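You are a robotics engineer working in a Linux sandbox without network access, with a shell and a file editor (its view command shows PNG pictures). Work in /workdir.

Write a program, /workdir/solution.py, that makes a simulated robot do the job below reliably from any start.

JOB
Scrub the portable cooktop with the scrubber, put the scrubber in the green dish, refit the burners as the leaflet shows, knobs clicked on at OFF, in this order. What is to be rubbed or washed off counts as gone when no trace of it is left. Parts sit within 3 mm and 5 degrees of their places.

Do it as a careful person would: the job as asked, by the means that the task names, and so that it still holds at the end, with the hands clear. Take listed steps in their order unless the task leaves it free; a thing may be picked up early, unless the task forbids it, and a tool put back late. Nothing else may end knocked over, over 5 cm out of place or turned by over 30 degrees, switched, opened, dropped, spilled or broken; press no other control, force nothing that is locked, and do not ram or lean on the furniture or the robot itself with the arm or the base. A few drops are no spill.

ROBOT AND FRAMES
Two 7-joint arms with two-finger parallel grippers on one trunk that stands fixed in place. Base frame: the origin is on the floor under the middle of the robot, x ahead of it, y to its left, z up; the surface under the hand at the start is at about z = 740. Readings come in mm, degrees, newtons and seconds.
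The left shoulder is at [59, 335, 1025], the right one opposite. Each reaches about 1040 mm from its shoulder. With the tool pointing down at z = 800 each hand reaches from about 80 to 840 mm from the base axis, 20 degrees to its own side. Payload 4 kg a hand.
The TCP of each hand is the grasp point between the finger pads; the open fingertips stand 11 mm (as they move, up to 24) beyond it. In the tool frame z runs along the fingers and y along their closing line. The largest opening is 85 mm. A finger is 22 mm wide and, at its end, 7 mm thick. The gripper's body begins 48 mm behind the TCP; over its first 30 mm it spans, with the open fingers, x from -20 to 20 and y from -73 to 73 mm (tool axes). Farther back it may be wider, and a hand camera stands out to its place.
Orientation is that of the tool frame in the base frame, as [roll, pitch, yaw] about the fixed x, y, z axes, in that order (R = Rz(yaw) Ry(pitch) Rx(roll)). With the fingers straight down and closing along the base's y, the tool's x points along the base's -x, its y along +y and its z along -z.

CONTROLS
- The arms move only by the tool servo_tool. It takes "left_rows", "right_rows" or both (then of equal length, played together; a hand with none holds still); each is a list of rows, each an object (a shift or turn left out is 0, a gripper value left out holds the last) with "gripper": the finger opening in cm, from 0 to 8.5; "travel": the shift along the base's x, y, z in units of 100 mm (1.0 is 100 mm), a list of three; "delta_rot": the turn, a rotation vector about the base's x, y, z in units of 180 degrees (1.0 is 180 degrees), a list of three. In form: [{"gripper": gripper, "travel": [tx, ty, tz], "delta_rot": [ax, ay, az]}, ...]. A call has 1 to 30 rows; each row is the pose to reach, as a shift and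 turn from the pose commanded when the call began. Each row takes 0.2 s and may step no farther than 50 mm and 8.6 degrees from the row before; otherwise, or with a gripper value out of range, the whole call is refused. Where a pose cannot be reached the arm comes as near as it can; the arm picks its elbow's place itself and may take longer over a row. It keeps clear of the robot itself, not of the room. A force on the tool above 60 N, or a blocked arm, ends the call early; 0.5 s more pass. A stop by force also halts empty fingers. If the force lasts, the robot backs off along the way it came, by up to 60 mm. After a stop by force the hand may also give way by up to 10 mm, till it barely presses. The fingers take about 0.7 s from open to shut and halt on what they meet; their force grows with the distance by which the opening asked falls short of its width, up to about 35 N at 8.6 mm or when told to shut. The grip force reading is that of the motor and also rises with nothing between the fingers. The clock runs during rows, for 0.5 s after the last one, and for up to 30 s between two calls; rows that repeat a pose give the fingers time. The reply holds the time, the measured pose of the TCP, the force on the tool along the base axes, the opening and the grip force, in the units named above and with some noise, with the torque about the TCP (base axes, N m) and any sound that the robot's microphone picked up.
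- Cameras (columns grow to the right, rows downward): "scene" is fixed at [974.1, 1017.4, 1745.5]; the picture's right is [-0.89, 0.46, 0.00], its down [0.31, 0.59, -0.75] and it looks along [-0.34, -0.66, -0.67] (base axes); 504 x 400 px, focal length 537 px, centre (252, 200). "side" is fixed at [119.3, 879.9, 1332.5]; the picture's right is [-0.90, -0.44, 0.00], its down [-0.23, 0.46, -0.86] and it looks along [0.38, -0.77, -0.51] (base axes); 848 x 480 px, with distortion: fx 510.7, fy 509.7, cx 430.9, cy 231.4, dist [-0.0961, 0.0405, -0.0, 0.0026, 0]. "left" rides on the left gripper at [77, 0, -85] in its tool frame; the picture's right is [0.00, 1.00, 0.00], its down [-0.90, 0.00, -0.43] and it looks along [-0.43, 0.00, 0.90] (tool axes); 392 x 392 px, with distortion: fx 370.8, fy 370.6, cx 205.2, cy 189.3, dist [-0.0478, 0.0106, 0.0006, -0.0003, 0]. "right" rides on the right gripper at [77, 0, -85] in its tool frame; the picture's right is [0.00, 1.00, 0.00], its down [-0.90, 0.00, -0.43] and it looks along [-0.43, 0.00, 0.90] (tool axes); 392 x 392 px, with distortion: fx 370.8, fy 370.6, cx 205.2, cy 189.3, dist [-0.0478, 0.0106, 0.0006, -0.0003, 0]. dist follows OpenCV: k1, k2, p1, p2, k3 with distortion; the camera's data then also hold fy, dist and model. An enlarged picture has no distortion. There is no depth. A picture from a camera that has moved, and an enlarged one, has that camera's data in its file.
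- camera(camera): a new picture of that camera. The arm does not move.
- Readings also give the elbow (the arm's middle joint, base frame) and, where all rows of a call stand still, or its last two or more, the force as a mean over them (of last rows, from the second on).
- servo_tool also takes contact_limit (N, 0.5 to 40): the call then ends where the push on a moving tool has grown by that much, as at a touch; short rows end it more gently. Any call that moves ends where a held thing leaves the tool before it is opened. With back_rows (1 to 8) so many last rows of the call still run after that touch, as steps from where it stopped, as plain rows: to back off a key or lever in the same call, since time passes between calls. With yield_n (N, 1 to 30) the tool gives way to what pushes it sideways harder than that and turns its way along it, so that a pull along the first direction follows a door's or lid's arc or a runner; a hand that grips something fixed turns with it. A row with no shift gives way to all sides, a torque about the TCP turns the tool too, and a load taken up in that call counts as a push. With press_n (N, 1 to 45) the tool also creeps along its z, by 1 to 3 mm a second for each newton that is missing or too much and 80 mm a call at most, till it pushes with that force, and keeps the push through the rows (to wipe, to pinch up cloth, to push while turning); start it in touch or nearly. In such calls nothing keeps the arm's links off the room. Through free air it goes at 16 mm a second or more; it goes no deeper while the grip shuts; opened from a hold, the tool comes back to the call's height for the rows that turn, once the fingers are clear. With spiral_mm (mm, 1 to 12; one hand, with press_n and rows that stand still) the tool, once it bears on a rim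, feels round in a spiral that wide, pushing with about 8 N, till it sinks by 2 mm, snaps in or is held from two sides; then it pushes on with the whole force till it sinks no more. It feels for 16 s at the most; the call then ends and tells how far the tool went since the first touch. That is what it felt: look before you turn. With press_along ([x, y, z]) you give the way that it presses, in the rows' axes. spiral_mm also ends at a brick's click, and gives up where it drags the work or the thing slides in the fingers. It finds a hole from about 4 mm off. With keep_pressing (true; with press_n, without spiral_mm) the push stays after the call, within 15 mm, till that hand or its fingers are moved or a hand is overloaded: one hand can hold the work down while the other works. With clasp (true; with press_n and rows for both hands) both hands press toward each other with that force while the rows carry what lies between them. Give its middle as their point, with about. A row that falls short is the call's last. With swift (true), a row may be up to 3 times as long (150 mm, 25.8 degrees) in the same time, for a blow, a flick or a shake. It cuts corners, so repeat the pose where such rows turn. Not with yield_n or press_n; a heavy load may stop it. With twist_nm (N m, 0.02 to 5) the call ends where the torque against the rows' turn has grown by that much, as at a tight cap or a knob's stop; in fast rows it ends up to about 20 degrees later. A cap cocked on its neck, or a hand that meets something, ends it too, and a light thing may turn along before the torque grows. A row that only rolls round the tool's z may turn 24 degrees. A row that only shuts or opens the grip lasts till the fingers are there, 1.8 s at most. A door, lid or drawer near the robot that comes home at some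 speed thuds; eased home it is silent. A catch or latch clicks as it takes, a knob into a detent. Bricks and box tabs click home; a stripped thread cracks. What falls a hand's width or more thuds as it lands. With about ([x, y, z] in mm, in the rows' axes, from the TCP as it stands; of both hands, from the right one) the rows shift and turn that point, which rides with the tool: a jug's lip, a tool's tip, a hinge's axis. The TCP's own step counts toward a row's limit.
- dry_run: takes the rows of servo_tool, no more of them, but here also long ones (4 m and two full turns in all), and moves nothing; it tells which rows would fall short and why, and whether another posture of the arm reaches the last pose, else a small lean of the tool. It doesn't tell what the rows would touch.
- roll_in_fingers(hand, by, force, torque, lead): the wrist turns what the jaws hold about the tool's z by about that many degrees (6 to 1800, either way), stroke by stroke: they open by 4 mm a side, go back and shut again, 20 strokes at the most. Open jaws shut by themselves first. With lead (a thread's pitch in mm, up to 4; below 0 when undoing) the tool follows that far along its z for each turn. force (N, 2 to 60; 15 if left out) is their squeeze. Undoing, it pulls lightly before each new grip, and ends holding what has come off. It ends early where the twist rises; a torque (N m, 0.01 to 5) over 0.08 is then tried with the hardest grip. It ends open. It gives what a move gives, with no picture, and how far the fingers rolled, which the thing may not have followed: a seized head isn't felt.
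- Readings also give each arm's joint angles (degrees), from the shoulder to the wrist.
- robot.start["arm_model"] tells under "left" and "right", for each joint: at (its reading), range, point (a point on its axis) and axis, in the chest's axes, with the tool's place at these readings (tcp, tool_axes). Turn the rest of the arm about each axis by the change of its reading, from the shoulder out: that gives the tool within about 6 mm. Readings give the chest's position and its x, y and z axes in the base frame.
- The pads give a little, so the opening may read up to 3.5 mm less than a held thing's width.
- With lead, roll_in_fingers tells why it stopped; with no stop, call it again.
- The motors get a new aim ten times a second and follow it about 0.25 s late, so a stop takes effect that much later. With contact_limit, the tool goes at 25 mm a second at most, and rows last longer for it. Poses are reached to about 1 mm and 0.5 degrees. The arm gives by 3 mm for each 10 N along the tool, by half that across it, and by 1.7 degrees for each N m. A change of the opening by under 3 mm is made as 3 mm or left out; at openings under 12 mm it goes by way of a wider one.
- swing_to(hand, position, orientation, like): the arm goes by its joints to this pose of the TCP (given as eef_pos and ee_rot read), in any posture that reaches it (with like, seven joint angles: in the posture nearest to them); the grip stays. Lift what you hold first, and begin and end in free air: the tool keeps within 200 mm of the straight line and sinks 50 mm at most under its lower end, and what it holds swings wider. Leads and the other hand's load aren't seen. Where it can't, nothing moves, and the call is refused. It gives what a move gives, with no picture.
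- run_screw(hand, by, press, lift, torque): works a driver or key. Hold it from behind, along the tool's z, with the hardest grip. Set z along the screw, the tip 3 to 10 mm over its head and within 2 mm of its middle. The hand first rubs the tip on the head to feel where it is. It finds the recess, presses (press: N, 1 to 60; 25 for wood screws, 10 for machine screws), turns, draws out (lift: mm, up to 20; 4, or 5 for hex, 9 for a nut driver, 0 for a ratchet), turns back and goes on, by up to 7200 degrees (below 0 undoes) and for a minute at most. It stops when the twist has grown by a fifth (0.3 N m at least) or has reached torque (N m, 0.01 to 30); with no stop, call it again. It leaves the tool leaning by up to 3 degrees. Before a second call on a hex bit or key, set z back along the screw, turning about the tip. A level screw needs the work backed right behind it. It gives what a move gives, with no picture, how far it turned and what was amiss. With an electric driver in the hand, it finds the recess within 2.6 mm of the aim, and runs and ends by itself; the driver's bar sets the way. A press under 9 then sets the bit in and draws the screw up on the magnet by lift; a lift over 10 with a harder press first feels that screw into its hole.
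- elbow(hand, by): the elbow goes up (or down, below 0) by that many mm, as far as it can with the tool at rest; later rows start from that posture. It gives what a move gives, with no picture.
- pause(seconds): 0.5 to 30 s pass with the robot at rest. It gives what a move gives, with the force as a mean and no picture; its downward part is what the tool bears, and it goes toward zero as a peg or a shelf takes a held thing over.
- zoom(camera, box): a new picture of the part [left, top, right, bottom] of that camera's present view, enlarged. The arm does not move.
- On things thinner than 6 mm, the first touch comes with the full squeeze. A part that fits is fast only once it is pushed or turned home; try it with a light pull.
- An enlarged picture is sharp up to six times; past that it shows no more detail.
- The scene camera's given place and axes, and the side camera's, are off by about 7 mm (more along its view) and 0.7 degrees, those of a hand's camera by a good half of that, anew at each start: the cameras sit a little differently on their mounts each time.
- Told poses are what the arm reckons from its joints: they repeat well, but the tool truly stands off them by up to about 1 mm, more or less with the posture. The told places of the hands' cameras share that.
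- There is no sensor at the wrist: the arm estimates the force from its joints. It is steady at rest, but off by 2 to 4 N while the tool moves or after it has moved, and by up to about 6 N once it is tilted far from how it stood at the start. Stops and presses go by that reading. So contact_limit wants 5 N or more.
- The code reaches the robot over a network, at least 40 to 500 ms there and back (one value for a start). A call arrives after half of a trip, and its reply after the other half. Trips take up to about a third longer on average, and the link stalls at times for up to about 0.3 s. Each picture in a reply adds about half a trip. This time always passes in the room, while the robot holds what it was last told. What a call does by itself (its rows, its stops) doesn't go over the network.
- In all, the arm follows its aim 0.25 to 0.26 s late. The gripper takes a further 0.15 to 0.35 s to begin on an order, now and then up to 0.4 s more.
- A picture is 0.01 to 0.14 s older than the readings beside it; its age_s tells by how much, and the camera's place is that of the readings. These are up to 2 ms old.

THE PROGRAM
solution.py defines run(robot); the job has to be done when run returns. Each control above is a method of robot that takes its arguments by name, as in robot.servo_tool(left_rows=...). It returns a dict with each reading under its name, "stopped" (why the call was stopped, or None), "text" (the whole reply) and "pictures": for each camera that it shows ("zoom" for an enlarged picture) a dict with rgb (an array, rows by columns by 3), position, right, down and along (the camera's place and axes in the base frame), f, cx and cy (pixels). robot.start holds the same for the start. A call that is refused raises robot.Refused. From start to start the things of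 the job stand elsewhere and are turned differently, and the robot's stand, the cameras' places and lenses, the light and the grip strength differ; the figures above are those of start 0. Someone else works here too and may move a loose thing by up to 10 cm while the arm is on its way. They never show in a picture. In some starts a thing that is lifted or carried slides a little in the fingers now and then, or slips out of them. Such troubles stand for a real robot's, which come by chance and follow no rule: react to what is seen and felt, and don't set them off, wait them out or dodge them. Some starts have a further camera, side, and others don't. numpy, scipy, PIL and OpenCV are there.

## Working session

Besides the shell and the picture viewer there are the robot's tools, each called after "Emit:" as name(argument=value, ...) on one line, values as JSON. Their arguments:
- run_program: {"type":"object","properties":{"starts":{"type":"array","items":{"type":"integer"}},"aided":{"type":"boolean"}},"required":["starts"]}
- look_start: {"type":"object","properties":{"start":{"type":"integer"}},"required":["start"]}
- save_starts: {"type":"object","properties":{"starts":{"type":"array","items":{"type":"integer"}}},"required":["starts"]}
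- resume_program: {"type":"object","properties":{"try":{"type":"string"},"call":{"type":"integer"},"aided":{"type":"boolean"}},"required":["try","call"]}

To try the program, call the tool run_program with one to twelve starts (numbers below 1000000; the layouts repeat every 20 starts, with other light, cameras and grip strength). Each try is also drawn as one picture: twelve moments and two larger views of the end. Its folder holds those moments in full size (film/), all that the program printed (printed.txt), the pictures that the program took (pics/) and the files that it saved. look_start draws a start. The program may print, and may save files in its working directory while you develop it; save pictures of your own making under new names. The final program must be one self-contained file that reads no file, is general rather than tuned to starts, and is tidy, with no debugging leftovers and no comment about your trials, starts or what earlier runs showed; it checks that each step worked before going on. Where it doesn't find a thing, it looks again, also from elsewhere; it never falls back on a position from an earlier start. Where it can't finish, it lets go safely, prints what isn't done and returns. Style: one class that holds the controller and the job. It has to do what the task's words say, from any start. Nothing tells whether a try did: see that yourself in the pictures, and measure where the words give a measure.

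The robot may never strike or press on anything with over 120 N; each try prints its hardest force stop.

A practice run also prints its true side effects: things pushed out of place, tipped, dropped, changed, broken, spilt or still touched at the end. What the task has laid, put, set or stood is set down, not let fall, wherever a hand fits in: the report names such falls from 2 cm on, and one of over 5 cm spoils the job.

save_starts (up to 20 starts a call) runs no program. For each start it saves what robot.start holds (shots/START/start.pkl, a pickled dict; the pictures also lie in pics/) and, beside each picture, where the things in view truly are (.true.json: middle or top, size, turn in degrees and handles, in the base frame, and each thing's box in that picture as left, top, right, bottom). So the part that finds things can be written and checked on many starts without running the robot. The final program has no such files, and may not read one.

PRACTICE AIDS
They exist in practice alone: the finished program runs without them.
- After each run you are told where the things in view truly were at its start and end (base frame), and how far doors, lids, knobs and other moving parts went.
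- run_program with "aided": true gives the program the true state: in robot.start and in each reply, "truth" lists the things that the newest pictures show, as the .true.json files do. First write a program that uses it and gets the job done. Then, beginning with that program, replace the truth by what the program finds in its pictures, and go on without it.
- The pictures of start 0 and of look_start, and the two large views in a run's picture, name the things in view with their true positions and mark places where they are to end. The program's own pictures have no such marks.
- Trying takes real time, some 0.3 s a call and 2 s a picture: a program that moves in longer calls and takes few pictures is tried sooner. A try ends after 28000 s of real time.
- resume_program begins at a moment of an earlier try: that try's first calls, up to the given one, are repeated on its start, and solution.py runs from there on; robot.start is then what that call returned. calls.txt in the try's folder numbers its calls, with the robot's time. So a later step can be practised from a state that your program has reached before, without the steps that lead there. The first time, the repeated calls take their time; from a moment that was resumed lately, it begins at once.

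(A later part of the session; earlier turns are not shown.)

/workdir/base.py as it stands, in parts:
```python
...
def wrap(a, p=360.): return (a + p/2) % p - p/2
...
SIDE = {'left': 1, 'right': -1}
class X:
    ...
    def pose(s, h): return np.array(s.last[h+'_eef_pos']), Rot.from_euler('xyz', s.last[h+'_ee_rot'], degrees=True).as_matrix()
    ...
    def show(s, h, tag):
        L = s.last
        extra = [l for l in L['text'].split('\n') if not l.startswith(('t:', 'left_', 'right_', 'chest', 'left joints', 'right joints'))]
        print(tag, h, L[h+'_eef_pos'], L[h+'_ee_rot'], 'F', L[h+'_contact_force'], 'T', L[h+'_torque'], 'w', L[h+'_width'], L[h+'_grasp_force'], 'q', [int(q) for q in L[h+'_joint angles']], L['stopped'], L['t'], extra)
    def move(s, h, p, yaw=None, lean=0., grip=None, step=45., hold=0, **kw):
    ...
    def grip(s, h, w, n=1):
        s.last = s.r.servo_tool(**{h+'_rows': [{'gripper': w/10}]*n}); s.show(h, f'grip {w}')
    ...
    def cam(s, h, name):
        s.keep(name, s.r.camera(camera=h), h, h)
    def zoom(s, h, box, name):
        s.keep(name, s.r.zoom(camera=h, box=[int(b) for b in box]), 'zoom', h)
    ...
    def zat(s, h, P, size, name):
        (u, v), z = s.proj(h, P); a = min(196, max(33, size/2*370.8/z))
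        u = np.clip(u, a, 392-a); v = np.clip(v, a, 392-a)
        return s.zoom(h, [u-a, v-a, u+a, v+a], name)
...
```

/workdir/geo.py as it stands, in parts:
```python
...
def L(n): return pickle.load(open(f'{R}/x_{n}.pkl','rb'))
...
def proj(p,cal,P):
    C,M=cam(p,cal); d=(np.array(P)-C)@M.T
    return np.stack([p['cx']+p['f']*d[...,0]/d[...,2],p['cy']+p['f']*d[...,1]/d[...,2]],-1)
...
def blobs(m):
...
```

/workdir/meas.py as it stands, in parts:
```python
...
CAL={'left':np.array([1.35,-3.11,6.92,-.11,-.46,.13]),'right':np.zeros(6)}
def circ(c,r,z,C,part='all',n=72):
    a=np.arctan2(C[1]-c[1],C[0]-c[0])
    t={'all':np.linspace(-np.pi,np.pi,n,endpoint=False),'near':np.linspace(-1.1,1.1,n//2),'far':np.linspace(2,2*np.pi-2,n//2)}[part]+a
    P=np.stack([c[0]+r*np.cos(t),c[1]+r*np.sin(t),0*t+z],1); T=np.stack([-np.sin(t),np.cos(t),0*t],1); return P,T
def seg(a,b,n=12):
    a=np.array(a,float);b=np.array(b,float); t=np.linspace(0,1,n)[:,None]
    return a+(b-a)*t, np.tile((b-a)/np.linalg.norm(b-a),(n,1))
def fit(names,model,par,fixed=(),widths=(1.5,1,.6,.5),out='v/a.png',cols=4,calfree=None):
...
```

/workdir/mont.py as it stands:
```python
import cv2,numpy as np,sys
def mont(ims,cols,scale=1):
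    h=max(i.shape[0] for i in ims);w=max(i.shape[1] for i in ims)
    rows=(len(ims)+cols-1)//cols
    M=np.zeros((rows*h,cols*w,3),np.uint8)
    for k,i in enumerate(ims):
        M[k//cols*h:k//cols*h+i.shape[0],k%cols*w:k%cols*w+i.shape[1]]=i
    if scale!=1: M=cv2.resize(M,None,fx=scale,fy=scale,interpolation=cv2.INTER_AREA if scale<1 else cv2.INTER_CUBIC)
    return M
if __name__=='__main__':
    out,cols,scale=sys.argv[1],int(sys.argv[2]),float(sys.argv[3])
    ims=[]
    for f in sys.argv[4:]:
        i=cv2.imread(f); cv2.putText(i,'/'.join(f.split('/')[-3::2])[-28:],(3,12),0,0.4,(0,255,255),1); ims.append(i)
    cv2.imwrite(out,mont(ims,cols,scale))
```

View /workdir/v/d.png

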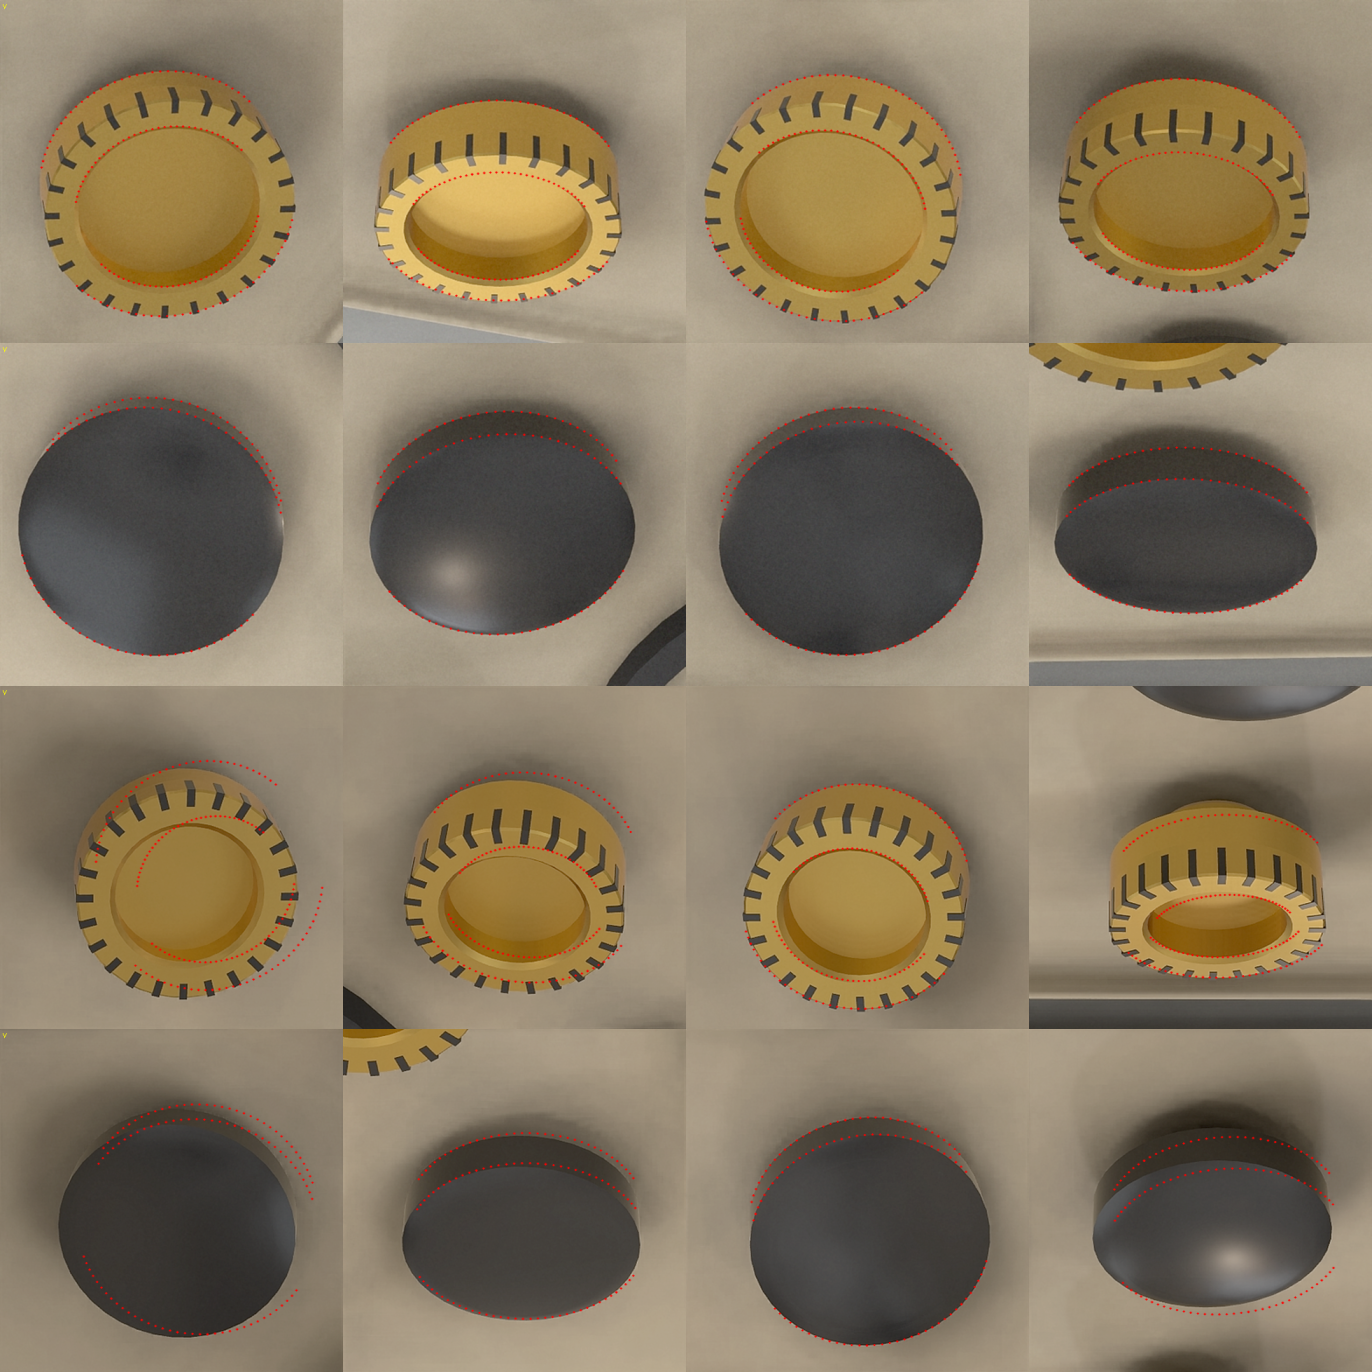

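```bash
cd /workdir; cat > m3.py <<'E'
from meas import *
obs=[]
for k in (20,21,22,23):
    for j,(nm,P) in enumerate((('bs',[596.38,2.31,809.3]),('ss',[491.1,-43.3,803.15]))):
        p=L(f'{nm}{k}'); im=cv2.GaussianBlur(p['rgb'].astype(np.float32),(0,0),1)
        if nm=='bs': s=im[...,0]-im[...,2]; m=s>(np.median(s)+s.max())/2
        else: s=im.min(2); m=s>(np.median(s)+np.percentile(s,99.7))/2*1.0
        u=proj(p,np.zeros(6),P); b=[q for q in blobs(m) if np.hypot(*(u-q[:2]))<40]
        if len(b)==1: obs.append((p,np.array(P),b[0][:2]))
r=least_squares(lambda x:np.concatenate([(proj(p,x,P+np.r_[x[6:8],0])-uv)/p['f']*380 for p,P,uv in obs]+[x[:3]/20,x[3:6]/2]),np.zeros(8)); print(len(obs),r.x.round(2),r.fun.round(2))
c0={f'c{i}':r.x[i] for i in range(6)}
def cap(q,C):
    c=(q['x'],q['y']); return [circ(c,q['r'],q['zb'],C,'near'),circ(c,q['r'],q['zt'],C,'far'),circ(c,q['r'],q['zt'],C,'near')]
q=fit(['sc16','sc17','sc18','sc19'],cap,dict(x=592,y=-247,r=22,zb=750,zt=757.5,**c0),fixed=['r','zb','c3','c4','c5'],widths=(3,2,1.5,1,.6,.5),out='v/a4.png')
CAL['right']=np.array([q[f'c{i}'] for i in range(6)])
def head(q,C):
    c=(q['x'],q['y']); return [circ(c,q['r'],q['zb'],C,'near'),circ(c,q['r'],q['zt'],C,'far'),circ(c,q['ri'],q['zt2'],C,'near'),circ(c,q['ri2'],q['zt3'],C,'far')]
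fit(['sh16','sh17','sh18','sh19'],head,dict(x=594,y=-170,r=20,zb=752,zt=766,ri=13,zt2=766,ri2=12,zt3=765),fixed=['r','zt2'],widths=(3,2,1.5,1,.6,.5),out='v/a3.png')
def dish(q,C):
    c=(q['x'],q['y']); return [circ(c,q['r'],q['zb'],C,'near'),circ(c,q['r'],q['zt'],C,'far'),circ(c,q['ri'],q['zt'],C,'far'),circ(c,q['ri'],q['zf'],C,'far')]
fit(['di16','di17','di18','di19'],dish,dict(x=683,y=-221,r=42,zb=744,zt=760,ri=39,zf=748),widths=(3,2,1.5,1,.6,.5),out='v/a1.png')
def box(c,yaw,l,w,z):
    u=np.array([np.cos(np.radians(yaw)),np.sin(np.radians(yaw)),0]);v=np.array([-u[1],u[0],0]);c=np.array([*c,z])
    return [seg(c+s*v*w-u*l*.7,c+s*v*w+u*l*.7) for s in(1,-1)]+[seg(c+s*u*l-v*w*.6,c+s*u*l+v*w*.6,6) for s in(1,-1)]
def scrub(q,C):
    c=(q['x'],q['y']); return [circ(c,q['r'],q['zb'],C,'near'),circ(c,q['r'],q['z1'],C,'near'),circ(c,q['r'],q['z2'],C,'near')]+box(c,q['yaw'],q['l'],q['w'],q['zt'])
fit(['sb16','sb17','sb18'],scrub,dict(x=472,y=-365,r=25,zb=740,z1=750,z2=754,yaw=45,l=20,w=10,zt=783.5),fixed=['zt','r'],widths=(3,2,1.5,1,.6,.5),out='v/a2.png')
def knob(q,C):
    c=np.array([q['x'],q['y']]); u=np.array([np.cos(np.radians(q['yaw'])),np.sin(np.radians(q['yaw']))])
    return [circ(c,q['r'],q['zb'],C,'near'),circ(c,q['r'],q['z1'],C,'near'),circ(c,q['r2'],q['z2'],C,'near')]+box(c+u*q['m'],q['yaw'],q['ml'],q['mw'],q['zm'])+box(c,q['yaw'],q['l'],q['w'],q['zt'])
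fit(['kn12','kn13','kn14','kn15'],knob,dict(x=658.3,y=496.2,r=19,zb=744,z1=756,r2=17,z2=758,yaw=-33,m=9,ml=5.5,mw=1.2,zm=771.3,l=17,w=5.5,zt=770),fixed=['zt'],widths=(2,1.5,1,.6,.5),out='v/a5.png')
def sup(q,C):
    c=np.array([q['x'],q['y']]); o=[circ(c,q['ro'],q['zb'],C,'near'),circ(c,q['ro'],q['zr'],C,'far'),circ(c,q['ri'],q['zr'],C,'near'),circ(c,q['ri'],q['zb'],C,'far')]
    for k in range(4):
        a=np.radians(q['yaw']+90*k);u=np.array([np.cos(a),np.sin(a),0]);v=np.array([-u[1],u[0],0]);b=np.array([*c,0]); s=np.sign((C-b)@v); Z=np.array([0,0,1])
        o+=[seg(b+u*36+v*s*q['t']+Z*q['z1'],b+u*58+v*s*q['t']+Z*q['z1']),seg(b+u*36-v*s*q['t']+Z*q['z2'],b+u*62-v*s*q['t']+Z*q['z2'])]
        zt=q['z1'] if (C-b)@u<30 else q['z2']
        o+=[seg(b+u*q['tip']+v*1.5+Z*zt,b+u*q['tip']-v*1.5+Z*zt,4)]
        zt=q['z2']
        if (C-b)@u<60: o+=[seg(b+u*q['end']+v*1.5+Z*zt,b+u*q['end']-v*1.5+Z*zt,4)]
    return o
fit(['su12','su13','su14','su15'],sup,dict(x=458.3,y=444.2,ro=72,ri=65,zb=744,zr=751,yaw=47,t=3.5,z1=788,z2=798,tip=29,end=72),fixed=['z2'],widths=(3,2,1.5,1,.6,.5),out='v/a6.png')
E
python3 m3.py; python3 mont.py v/d.png 1 .8 v/a[1256].png
```

```text
8 [-0.73 -1.42  4.09 -0.43  0.1   0.11 -0.08 -1.85] [-0.16  0.09 -0.1  -0.14 -0.    0.03 -0.   -0.05  0.12  0.15  0.02  0.05
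  0.08 -0.01  0.04 -0.13 -0.04 -0.07  0.2  -0.22  0.05  0.06]
{'x': 592.15, 'y': -246.75, 'r': 22.0, 'zb': 750.0, 'zt': 757.6, 'c0': -0.95, 'c1': -1.85, 'c2': 4.24, 'c3': -0.43, 'c4': 0.1, 'c5': 0.11} med 0.075
{'x': 593.88, 'y': -169.68, 'r': 20.0, 'zb': 751.95, 'zt': 765.84, 'ri': 13.81, 'zt2': 766.0, 'ri2': 13.11, 'zt3': 764.96} med 0.093
{'x': 683.29, 'y': -220.46, 'r': 42.36, 'zb': 744.42, 'zt': 758.97, 'ri': 39.09, 'zf': 748.81} med 0.129
{'x': 471.85, 'y': -365.45, 'r': 25.0, 'zb': 740.6, 'z1': 748.77, 'z2': 748.77, 'yaw': 48.99, 'l': 18.75, 'w': 10.55, 'zt': 783.5} med 0.062
{'x': 658.42, 'y': 496.54, 'r': 19.27, 'zb': 744.37, 'z1': 756.93, 'r2': 17.76, 'z2': 758.48, 'yaw': -32.64, 'm': 9.4, 'ml': 6.33, 'mw': 1.34, 'zm': 771.78, 'l': 17.88, 'w': 6.29, 'zt': 770.0} med 0.091
{'x': 458.18, 'y': 444.22, 'ro': 72.36, 'ri': 63.55, 'zb': 745.53, 'zr': 751.29, 'yaw': 47.16, 't': 2.5, 'z1': 786.37, 'z2': 798.0, 'tip': 28.83, 'end': 67.82} med 0.169
```

View /workdir/v/d.png

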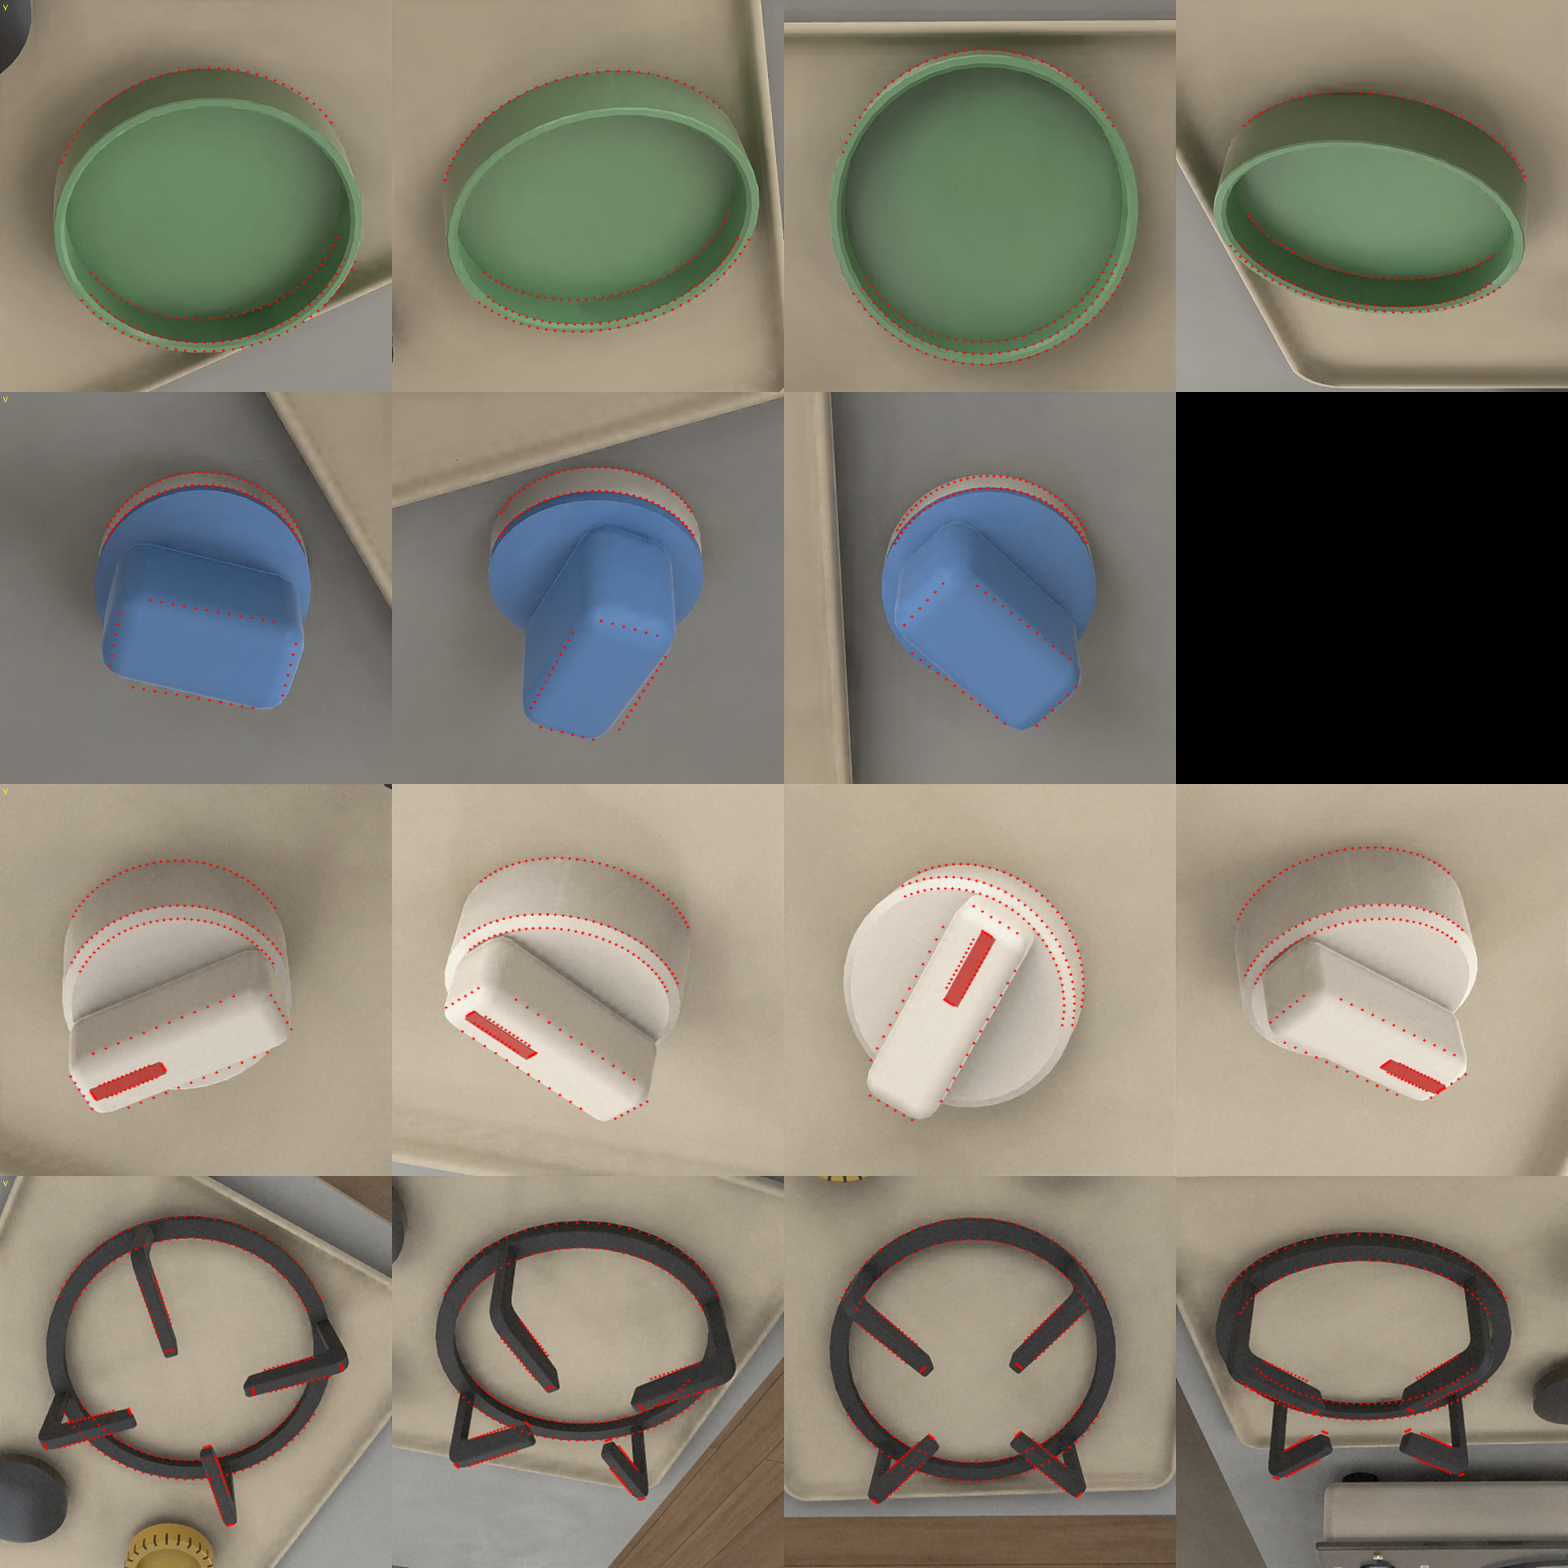

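```bash
cd /workdir; cat >> base.py <<'E'
    def pause(s, h, t=.5):
        s.last = s.r.pause(seconds=t); s.show(h, 'pause')
def ext(w): return 11 + np.sqrt(56.7**2 - (w/2-5.5)**2) - 43
def U(a): return np.array([np.cos(np.radians(a)), np.sin(np.radians(a)), 0])
E
cat > e2.py <<'E'
def run(robot):
    x = X(robot); h='right'
    T = robot.start['truth']
    def th(n): return [t for t in T if t['name']==n and 'centre' in t]
    ck = th('portable cooktop')[0]; b=U(ck['yaw']+90); l=U(ck['yaw']+180); O=np.array([*ck['centre'][:2],803])+34.3*b
    x.move('left',[400,450,1050],90)
    sc = th('scrubber')[0]; p=np.array([*sc['centre'][:2],sc['foot_top_z'][0]]); yaw=sc['yaw']-90-180
    x.move(h,p+[0,0,160],yaw,grip=55); x.pause(h); x.cam(h,'sb_pre_c'); x.zat(h,p+[0,0,22],90,'sb_pre')
    g=16+ext(22)
    x.move(h,p+[0,0,g+45],yaw); x.pause(h); x.cam(h,'sb_low')
    x.move(h,p+[0,0,g],yaw); x.cam(h,'sb_at'); x.grip(h,0); x.cam(h,'sb_shut')
    x.move(h,p+[0,0,g+100],yaw); x.cam(h,'sb_held')
    def insp(n):
        x.move(h,O-95*b+[-45,0,150],-20); x.zoom(h,[0,0,392,392],n)
    insp('st0')
    def stroke(a,bb,F,n,step):
        x.move(h,a+[0,0,g+4],-90)
        x.move(h,a+[0,0,g-6],-90,contact_limit=5,step=5)
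        rows=[{'travel':[0,0,0]}]*3
        k=int(np.ceil(np.linalg.norm(bb-a)/step))
        for j in range(n):
            for i in range(1,k+1):
                f=i/k if j%2==0 else 1-i/k
                rows.append({'travel':((bb-a)*f/100).tolist()})
        x.last=robot.servo_tool(right_rows=rows,press_n=F); x.show(h,f'rub {F}')
        x.move(h,x.pose(h)[0]+[0,0,40],-90)
    stroke(O-125*b-70*l,O-125*b+70*l,6,1,20); insp('st1')
    stroke(O-125*b-70*l,O-125*b+70*l,12,1,20); insp('st2')
    stroke(O-125*b-70*l,O-125*b+70*l,12,4,30); insp('st3')
    stroke(O-95*b-70*l,O-95*b+70*l,20,1,20); insp('st4')
    stroke(O-95*b-70*l,O-95*b+70*l,20,4,30); insp('st5')
    print([t for t in robot.camera(camera='scene')['truth'] if 'cook' in t['name']])
E
cat base.py e2.py > solution.py; cat > pr.sh <<'E'
#!/bin/bash
# last run's print
d=$(ls -d runs/*/ | tail -1); cut -c1-${1:-260} $d/printed.txt
E
chmod +x pr.sh
```

```text
(no output)
```

Emit:
run_program(starts=[0], aided=true)

```text
start 0: the program ran to its end; ended at 75 s after 47 calls; force stops 0; side effects: hob scrubber is still touched; picture: runs/006_start0/film.png
truly, at the start (base frame, mm): scrubber middle [472.0, -365.0, 762.0], turned 135.0 degrees; portable cooktop middle [562.0, 100.0, 783.0], turned -90.0 degrees; green dish top [683.0, -221.0, 749.0], turned -178.0 degrees; large burner head middle [575.0, 497.0, 755.0], turned -88.0 degrees; large burner cap middle [578.0, 402.0, 752.0], turned -88.0 degrees; pan support middle [458.0, 443.0, 771.0], turned -88.0 degrees; small burner head middle [594.0, -170.0, 755.0], turned -90.0 degrees; small burner cap middle [592.0, -247.0, 752.0], turned -81.0 degrees; pan support middle [475.0, -220.0, 771.0], turned -90.0 degrees;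 burner knob middle [658.0, 495.0, 758.0], turned -123.0 degrees; burner knob middle [668.0, 368.0, 758.0], turned -152.0 degrees; knob tray middle [545.0, 446.0, 745.0], turned -88.0 degrees; scrubber tray middle [562.0, -220.0, 745.0], turned -90.0 degrees
truly, at the end (base frame, mm): scrubber middle [457.0, 100.0, 936.0], turned -110.0 degrees; portable cooktop middle [562.0, 100.0, 783.0], turned -90.0 degrees; green dish top [683.0, -221.0, 749.0], turned -178.0 degrees; large burner head middle [575.0, 497.0, 755.0], turned -88.0 degrees; large burner cap middle [578.0, 402.0, 752.0], turned -88.0 degrees; pan support middle [458.0, 443.0, 771.0], turned -88.0 degrees; small burner head middle [594.0, -170.0, 755.0], turned -90.0 degrees; small burner cap middle [592.0, -247.0, 752.0], turned -81.0 degrees; pan support middle [475.0, -220.0, 771.0], turned -90.0 degrees; burner knob middle [658.0, 495.0, 758.0], turned -123.0 degrees; burner knob middle [668.0, 368.0, 758.0], turned -152.0 degrees; knob tray middle [545.0, 446.0, 745.0], turned -88.0 degrees; scrubber tray middle [562.0, -220.0, 745.0], turned -90.0 degrees; portable cooktop leaflet middle [878.0, 168.0, 873.0], turned -79.0 degrees; green dish middle [683.0, -221.0, 752.0], turned -178.0 degrees
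37.4] -90 -> right [500.7, 29.4, 842.7] [179.9, -0.1, 90.1] F [-0.8, -0.6, 0.4] T [0.13, -0.18, 0.09] w 22.0 35.1 q [32, 46, -13, 75, 11, 58, 42] stopped in row 2 (right hand): the force on the tool changed by as much as was asked; the commanded pose now lies on the row's line, as far along as the tool got 56.0 ["stopped in row 2 (right hand): the force on the tool changed by as much as was asked; the commanded pose now lies on the row's line, as far along as the tool got"]
rub 20 right [503.9, 169.0, 842.6] [179.6, -0.2, 90.1] F [-2.0, -6.9, 19.7] T [0.05, -0.03, 0.11] w 22.0 34.9 q [44, 60, -12, 45, 11, 74, 36] None 58.7 []
move [503.9, 169.0, 882.6] -90 -> right [500.4, 169.6, 866.5] [-179.6, 0.1, 89.6] F [-1.0, 1.2, -0.5] T [-0.04, -0.24, 0.03] w 22.0 34.9 q [44, 59, -12, 42, 10, 78, 36] None 59.5 []
move [456.3, 100.0, 953.0] -20 -> right [457.5, 100.0, 954.2] [180.0, -0.2, 160.0] F [-0.4, 1.9, -0.3] T [-0.32, -0.2, -0.15] w 22.0 35.2 q [33, 45, -29, 61, 20, 78, 100] None 61.9 []
move [501.3, 30.0, 847.4] -90 -> right [501.2, 29.9, 846.8] [-179.8, 0.2, 90.3] F [0.6, 0.0, -1.0] T [0.11, -0.14, 0.09] w 22.0 34.6 q [32, 46, -12, 74, 10, 59, 44] None 64.7 []
move [501.3, 30.0, 837.4] -90 -> right [501.3, 29.9, 842.8] [-179.9, 0.0, 89.9] F [0.3, 1.4, 0.3] T [-0.24, -0.05, 0.06] w 22.0 34.7 q [32, 46, -11, 75, 10, 58, 43] stopped in row 2 (right hand): the force on the tool changed by as much as was asked; the commanded pose now lies on the row's line, as far along as the tool got 65.9 ["stopped in row 2 (right hand): the force on the tool changed by as much as was asked; the commanded pose now lies on the row's line, as far along as the tool got"]
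rub 20 right [504.1, 38.2, 842.5] [179.2, -1.0, 90.1] F [0.3, 6.4, 22.7] T [-0.21, 0.06, -0.12] w 22.0 34.6 q [32, 47, -12, 75, 10, 57, 43] None 71.2 []
move [504.1, 38.2, 882.5] -90 -> right [500.9, 30.2, 866.0] [-179.3, 1.0, 90.0] F [-1.2, 0.0, -1.0] T [0.03, -0.25, -0.06] w 22.0 34.5 q [32, 46, -13, 72, 10, 63, 43] None 72.3 []
move [456.3, 100.0, 953.0] -20 -> right [456.2, 100.1, 952.5] [179.9, -0.2, 159.7] F [-0.3, 0.2, -0.3] T [-0.18, -0.26, -0.19] w 22.0 35.2 q [33, 45, -30, 61, 21, 78, 99] None 74.7 []
[{'name': 'portable cooktop', 'centre': [562.0, 100.0, 783.0], 'size': [378.0, 274.0, 87.0], 'yaw': -90.0, 'tilt': 0, 'foot_top_z': [740.0, 827.0]}, {'name': 'portable cooktop leaflet', 'centre': [878.0, 168.0, 873.0], 'size': [420.0, 193.0, 265.0], 'yaw': -79.0, 'tilt': 0, 'foot_top_z': [740.0, 1005.0]}]
```

```bash
cd /workdir; ./pr.sh 330 | grep -E "rub|grip|stop|sound"; R=$(ls -d runs/*/ | tail -1); python3 mont.py v/a.png 4 1.1 $R/x_{sb_pre_c,sb_pre,sb_low,sb_at,sb_shut,sb_held,st0,st1,st2,st3,st4,st5}.png
```

```text
grip 0 right [471.9, -365.0, 779.9] [179.9, 0.0, 45.1] F [-0.3, 0.1, 0.6] T [0.13, 0.05, 0.14] w 22.0 35.1 q [-5, 37, -1, 112, 1, 30, 48] None 14.0 []
move [471.3, 30.0, 837.4] -90 -> right [471.6, 30.9, 842.8] [179.8, 0.2, 90.2] F [-0.9, -0.2, 0.3] T [0.16, -0.16, -0.09] w 22.0 34.6 q [33, 44, -13, 81, 11, 56, 40] stopped in row 3 (right hand): the force on the tool changed by as much as was asked; the commanded pose now lies on the row's line, as far along as the tool got 23
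rub 6 right [471.2, 170.0, 842.9] [179.9, 0.0, 90.0] F [-1.5, -1.4, 6.7] T [-0.23, -0.29, 0.02] w 22.0 34.5 q [45, 57, -12, 52, 11, 70, 33] None 26.2 []
move [471.3, 30.0, 837.4] -90 -> right [471.7, 30.6, 842.8] [-179.8, 0.0, 89.7] F [-1.7, -0.8, 0.5] T [0.11, -0.23, 0.11] w 22.0 34.7 q [34, 44, -12, 80, 10, 56, 40] stopped in row 3 (right hand): the force on the tool changed by as much as was asked; the commanded pose now lies on the row's line, as far along as the tool got 33
rub 12 right [473.2, 169.6, 842.6] [179.8, -0.2, 89.7] F [-1.2, -3.8, 11.8] T [-0.1, -0.14, -0.09] w 22.0 34.6 q [45, 57, -11, 52, 10, 70, 34] None 36.1 []
move [471.3, 30.0, 837.4] -90 -> right [471.7, 30.4, 842.9] [179.7, 0.1, 89.9] F [-0.6, -0.7, 1.2] T [-0.05, 0.02, 0.22] w 22.0 34.9 q [34, 43, -11, 81, 9, 55, 41] stopped in row 2 (right hand): the force on the tool changed by as much as was asked; the commanded pose now lies on the row's line, as far along as the tool got 43.4
rub 12 right [472.7, 34.5, 842.9] [179.4, -0.4, 89.9] F [0.2, 4.2, 13.6] T [-0.15, 0.1, -0.07] w 22.0 34.5 q [34, 44, -12, 81, 10, 55, 40] None 48.6 []
move [501.3, 30.0, 837.4] -90 -> right [500.7, 29.4, 842.7] [179.9, -0.1, 90.1] F [-0.8, -0.6, 0.4] T [0.13, -0.18, 0.09] w 22.0 35.1 q [32, 46, -13, 75, 11, 58, 42] stopped in row 2 (right hand): the force on the tool changed by as much as was asked; the commanded pose now lies on the row's line, as far along as the tool got 56
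rub 20 right [503.9, 169.0, 842.6] [179.6, -0.2, 90.1] F [-2.0, -6.9, 19.7] T [0.05, -0.03, 0.11] w 22.0 34.9 q [44, 60, -12, 45, 11, 74, 36] None 58.7 []
move [501.3, 30.0, 837.4] -90 -> right [501.3, 29.9, 842.8] [-179.9, 0.0, 89.9] F [0.3, 1.4, 0.3] T [-0.24, -0.05, 0.06] w 22.0 34.7 q [32, 46, -11, 75, 10, 58, 43] stopped in row 2 (right hand): the force on the tool changed by as much as was asked; the commanded pose now lies on the row's line, as far along as the tool got 65.
rub 20 right [504.1, 38.2, 842.5] [179.2, -1.0, 90.1] F [0.3, 6.4, 22.7] T [-0.21, 0.06, -0.12] w 22.0 34.6 q [32, 47, -12, 75, 10, 57, 43] None 71.2 []
```

View /workdir/v/a.png

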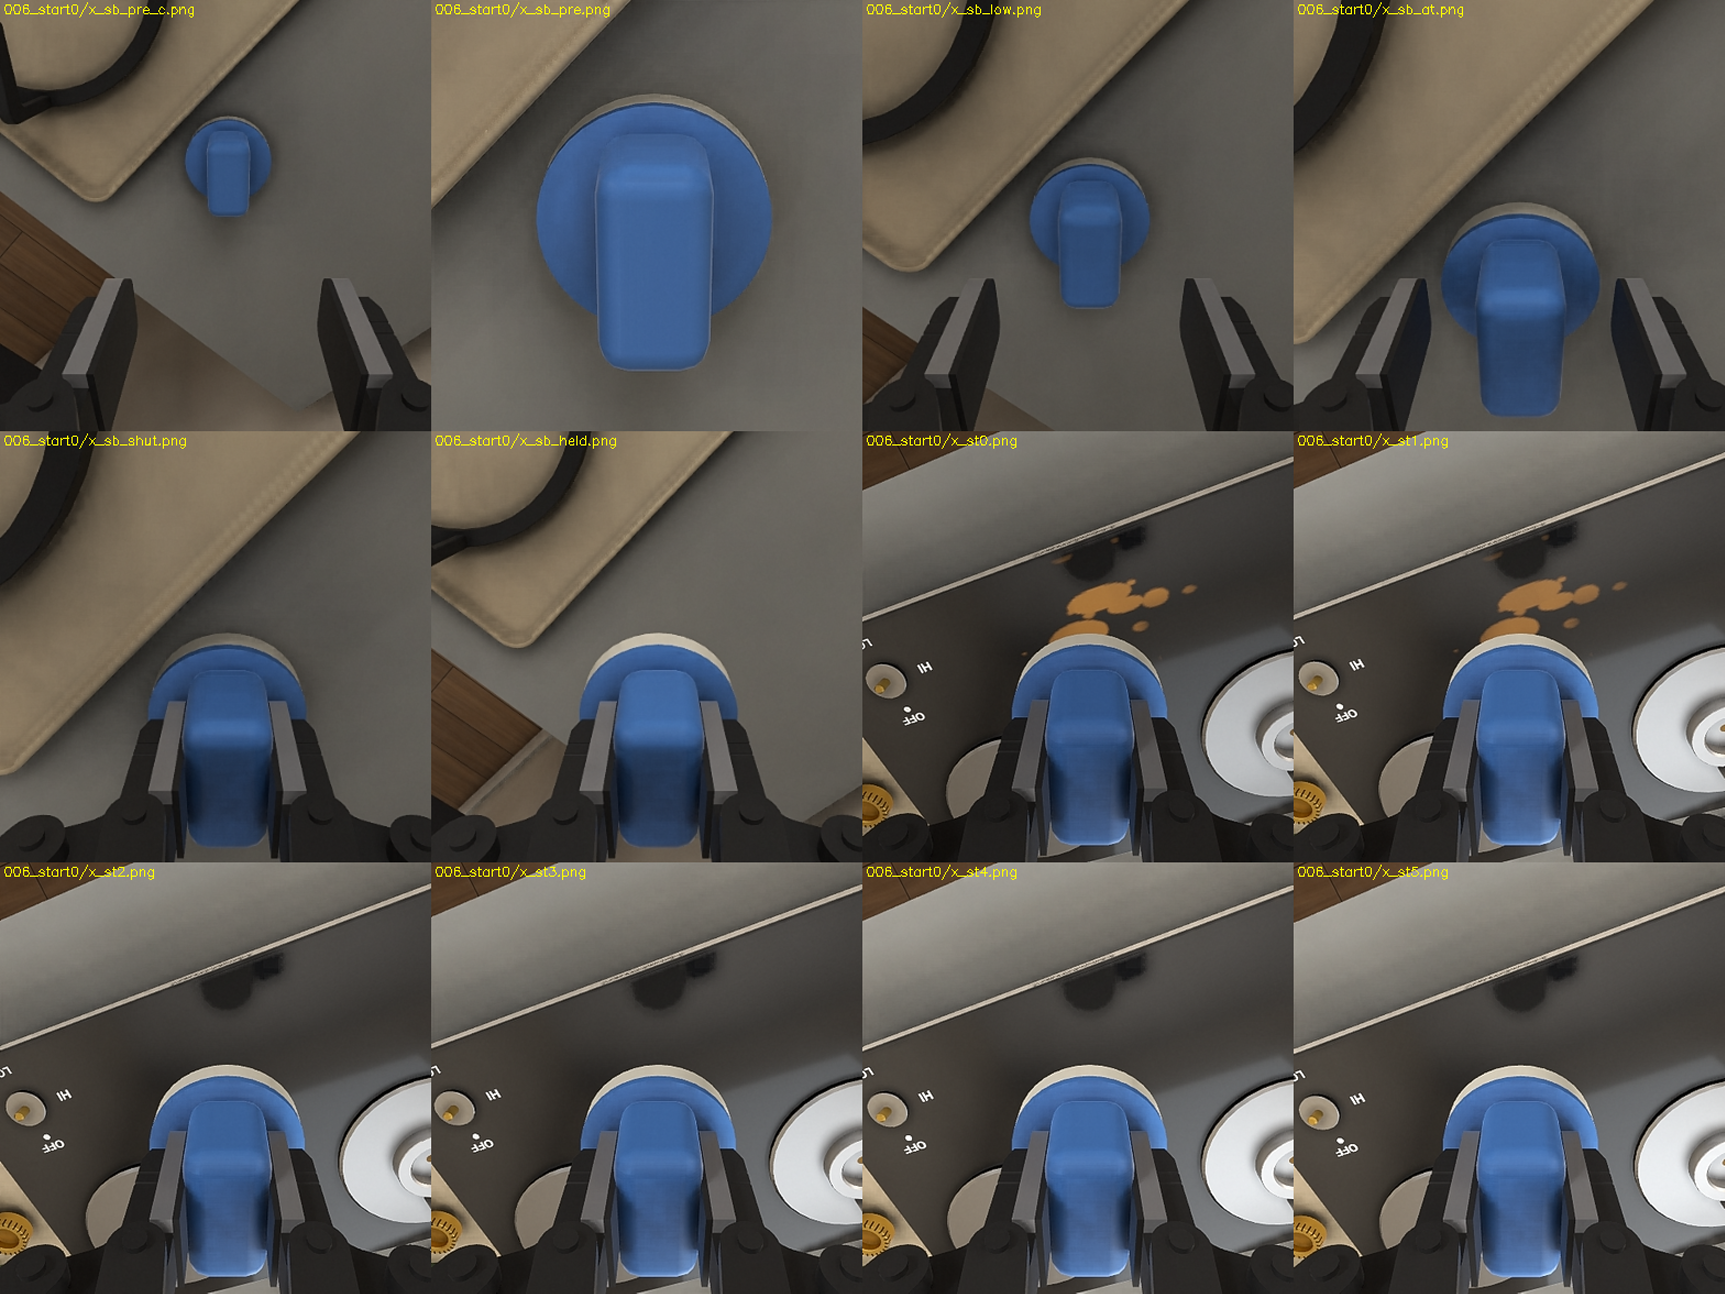

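```bash
cd /workdir; cat > o1.py <<'E'
from geo import *
from mont import mont
import json
def U(a): return np.array([np.cos(np.radians(a)), np.sin(np.radians(a)), 0])
def ortho(p,cal,O,b,l,res=.7):
    u=np.arange(100,-185,-res); v=np.arange(200,-200,-res)
    P=O+u[:,None,None]*b+v[None,:,None]*l
    C,M=cam(p,cal); d=(P-C)@M.T; x=d[...,0]/d[...,2]; y=d[...,1]/d[...,2]
    if 'dist' in p:
        k=p['dist']; r=x*x+y*y; s=1+k[0]*r+k[1]*r*r; x,y=x*s,y*s
    return cv2.remap(p['rgb'],(p['cx']+p['f']*x).astype('f'),(p['cy']+p['f']*y).astype('f'),cv2.INTER_CUBIC)[...,::-1]
ims=[]
O=np.array([596.3,101.5,803]);b=U(0);l=U(90)
ims.append(ortho(L('c23'),np.array([-.95,-1.85,4.24,-.43,.1,.11]),O,b,l))
for s in (1,2,3,4,8,9,11,13,15,18,19):
    d=pickle.load(open(f'shots/{s}/start.pkl','rb'))
    ck=[t for t in json.load(open(f'shots/{s}/pics/000_scene.true.json'))['things'] if t['name']=='portable cooktop'][0]
    b=U(ck['yaw']+90); l=U(ck['yaw']+180); O=np.array([*ck['centre'][:2],803])+34.3*b
    ims.append(ortho(d['pictures']['left' if s in (3,11) else 'scene'],np.zeros(6),O,b,l))
cv2.imwrite('v/a.png',mont(ims,4,.8))
E
python3 o1.py
```

```text
(no output)
```

View /workdir/v/a.png

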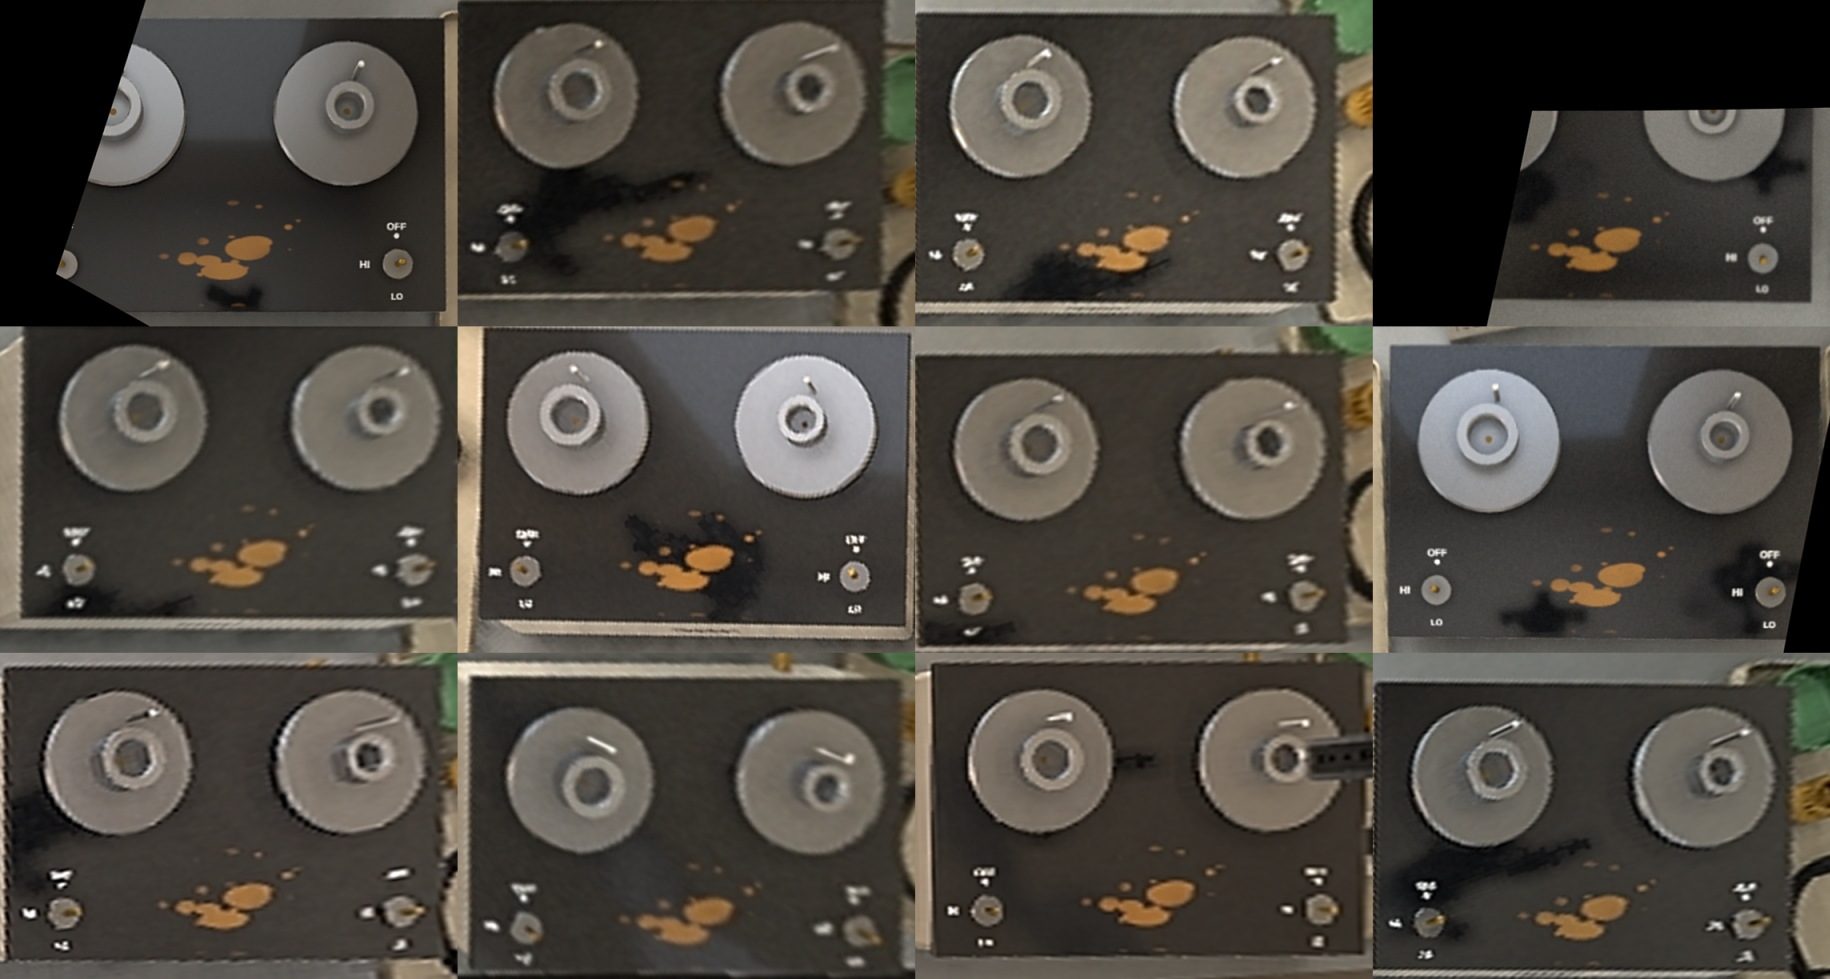

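```bash
cd /workdir; cat > e3.py <<'E'
def run(robot):
    x = X(robot)
    T = robot.start['truth']
    def th(n): return [t for t in T if t['name']==n and 'centre' in t]
    ck = th('portable cooktop')[0]; cy=ck['yaw']+90; b=U(cy); l=U(cy+90); O=np.array([*ck['centre'][:2],803])+34.3*b
    PARK={'left':([400,450,1050],90),'right':([380,-350,1050],-90)}
    x.move('right',*PARK['right']); x.move('left',*PARK['left'])
    Z=np.array([0,0,1.])
    def pp(h,t,name,w,tip,yaw,dst,dyaw,off=0,size=80,op=22,press=None):
        p=np.array([*t['centre'][:2],t['foot_top_z'][0]]); g=tip+ext(w)
        c=p.copy(); p=p-U(yaw)*off; cd=dst.copy(); dst=dst-U(dyaw)*off
        x.move(h,p+Z*(g+130),yaw,grip=min(85,w+op)); x.pause(h); x.cam(h,name+'_c'); x.zat(h,c+Z*12,size,name+'_pre')
        x.move(h,p+Z*(g+35),yaw); x.pause(h); x.zat(h,c+Z*12,size,name+'_low')
        x.move(h,p+Z*g,yaw); x.grip(h,0); x.cam(h,name+'_shut')
        x.move(h,p+Z*(g+40),yaw); x.pause(h); x.zat(h,c+Z*50,size,name+'_held')
        x.move(h,np.r_[p[:2],870+g],yaw)
        x.move(h,np.r_[dst[:2],870+g],dyaw)
        x.move(h,dst+Z*(g+40),dyaw); x.pause(h); x.cam(h,name+'_over'); x.zat(h,cd+Z*50,size,name+'_held2'); x.zat(h,cd,max(size,150 if not press else 70),name+'_tgt')
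        x.move(h,dst+Z*(g+14),dyaw); x.pause(h); x.cam(h,name+'_near')
        x.move(h,dst+Z*(g-4),dyaw,contact_limit=6,step=3); print('   base z',x.pose(h)[0][2]-g)
        if press:
            x.last=robot.servo_tool(**{h+'_rows':[{'travel':[0,0,0]}]*10},press_n=press); x.show(h,'press'); print('   base z',x.pose(h)[0][2]-g)
        x.cam(h,name+'_seated')
        x.grip(h,min(85,w+op)); x.cam(h,name+'_open')
        x.move(h,dst+Z*(g+70),dyaw); x.pause(h); x.zat(h,cd+Z*12,size,name+'_done')
        print([(q['name'],q['centre'],q['yaw'],q['tilt'],q['foot_top_z']) for q in robot.camera(camera=h)['truth'] if q['name']==t['name']])
        x.move(h,np.r_[dst[:2],950],dyaw)
    BL,BS=O+100*l,O-100*l
    pp('left',th('large burner head')[0],'lh',52,9.5,180,BL+Z*8,180); x.move('left',*PARK['left'])
    pp('right',th('small burner head')[0],'sh',40,9.5,180,BS+Z*8,180)
    pp('right',th('small burner cap')[0],'sc',44,5.5,180,BS+Z*24,180); x.move('right',*PARK['right'])
    pp('left',th('large burner cap')[0],'lc',56,5.5,180,BL+Z*24,180)
    for t in th('pan support'):
        h='left' if t['centre'][1]>100 else 'right'
        s=SIDE[h]
        pp(h,t,'su'+h[0],6,36,180+wrap(t['yaw']+45*s,180),BL if s>0 else BS,180+cy-45*s,off=44,size=200,op=24); x.move(h,*PARK[h])
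    for i,t in enumerate(th('burner knob')):
        m=t['yaw']+90
        pp('left',t,f'kn{i}',12,15.5,m+180,O-130.5*b+145*l*(1-2*i)+Z*3,cy+180,size=60,press=20)
    x.move('left',*PARK['left'])
E
cat base.py e3.py > solution.py
```

```text
(no output)
```

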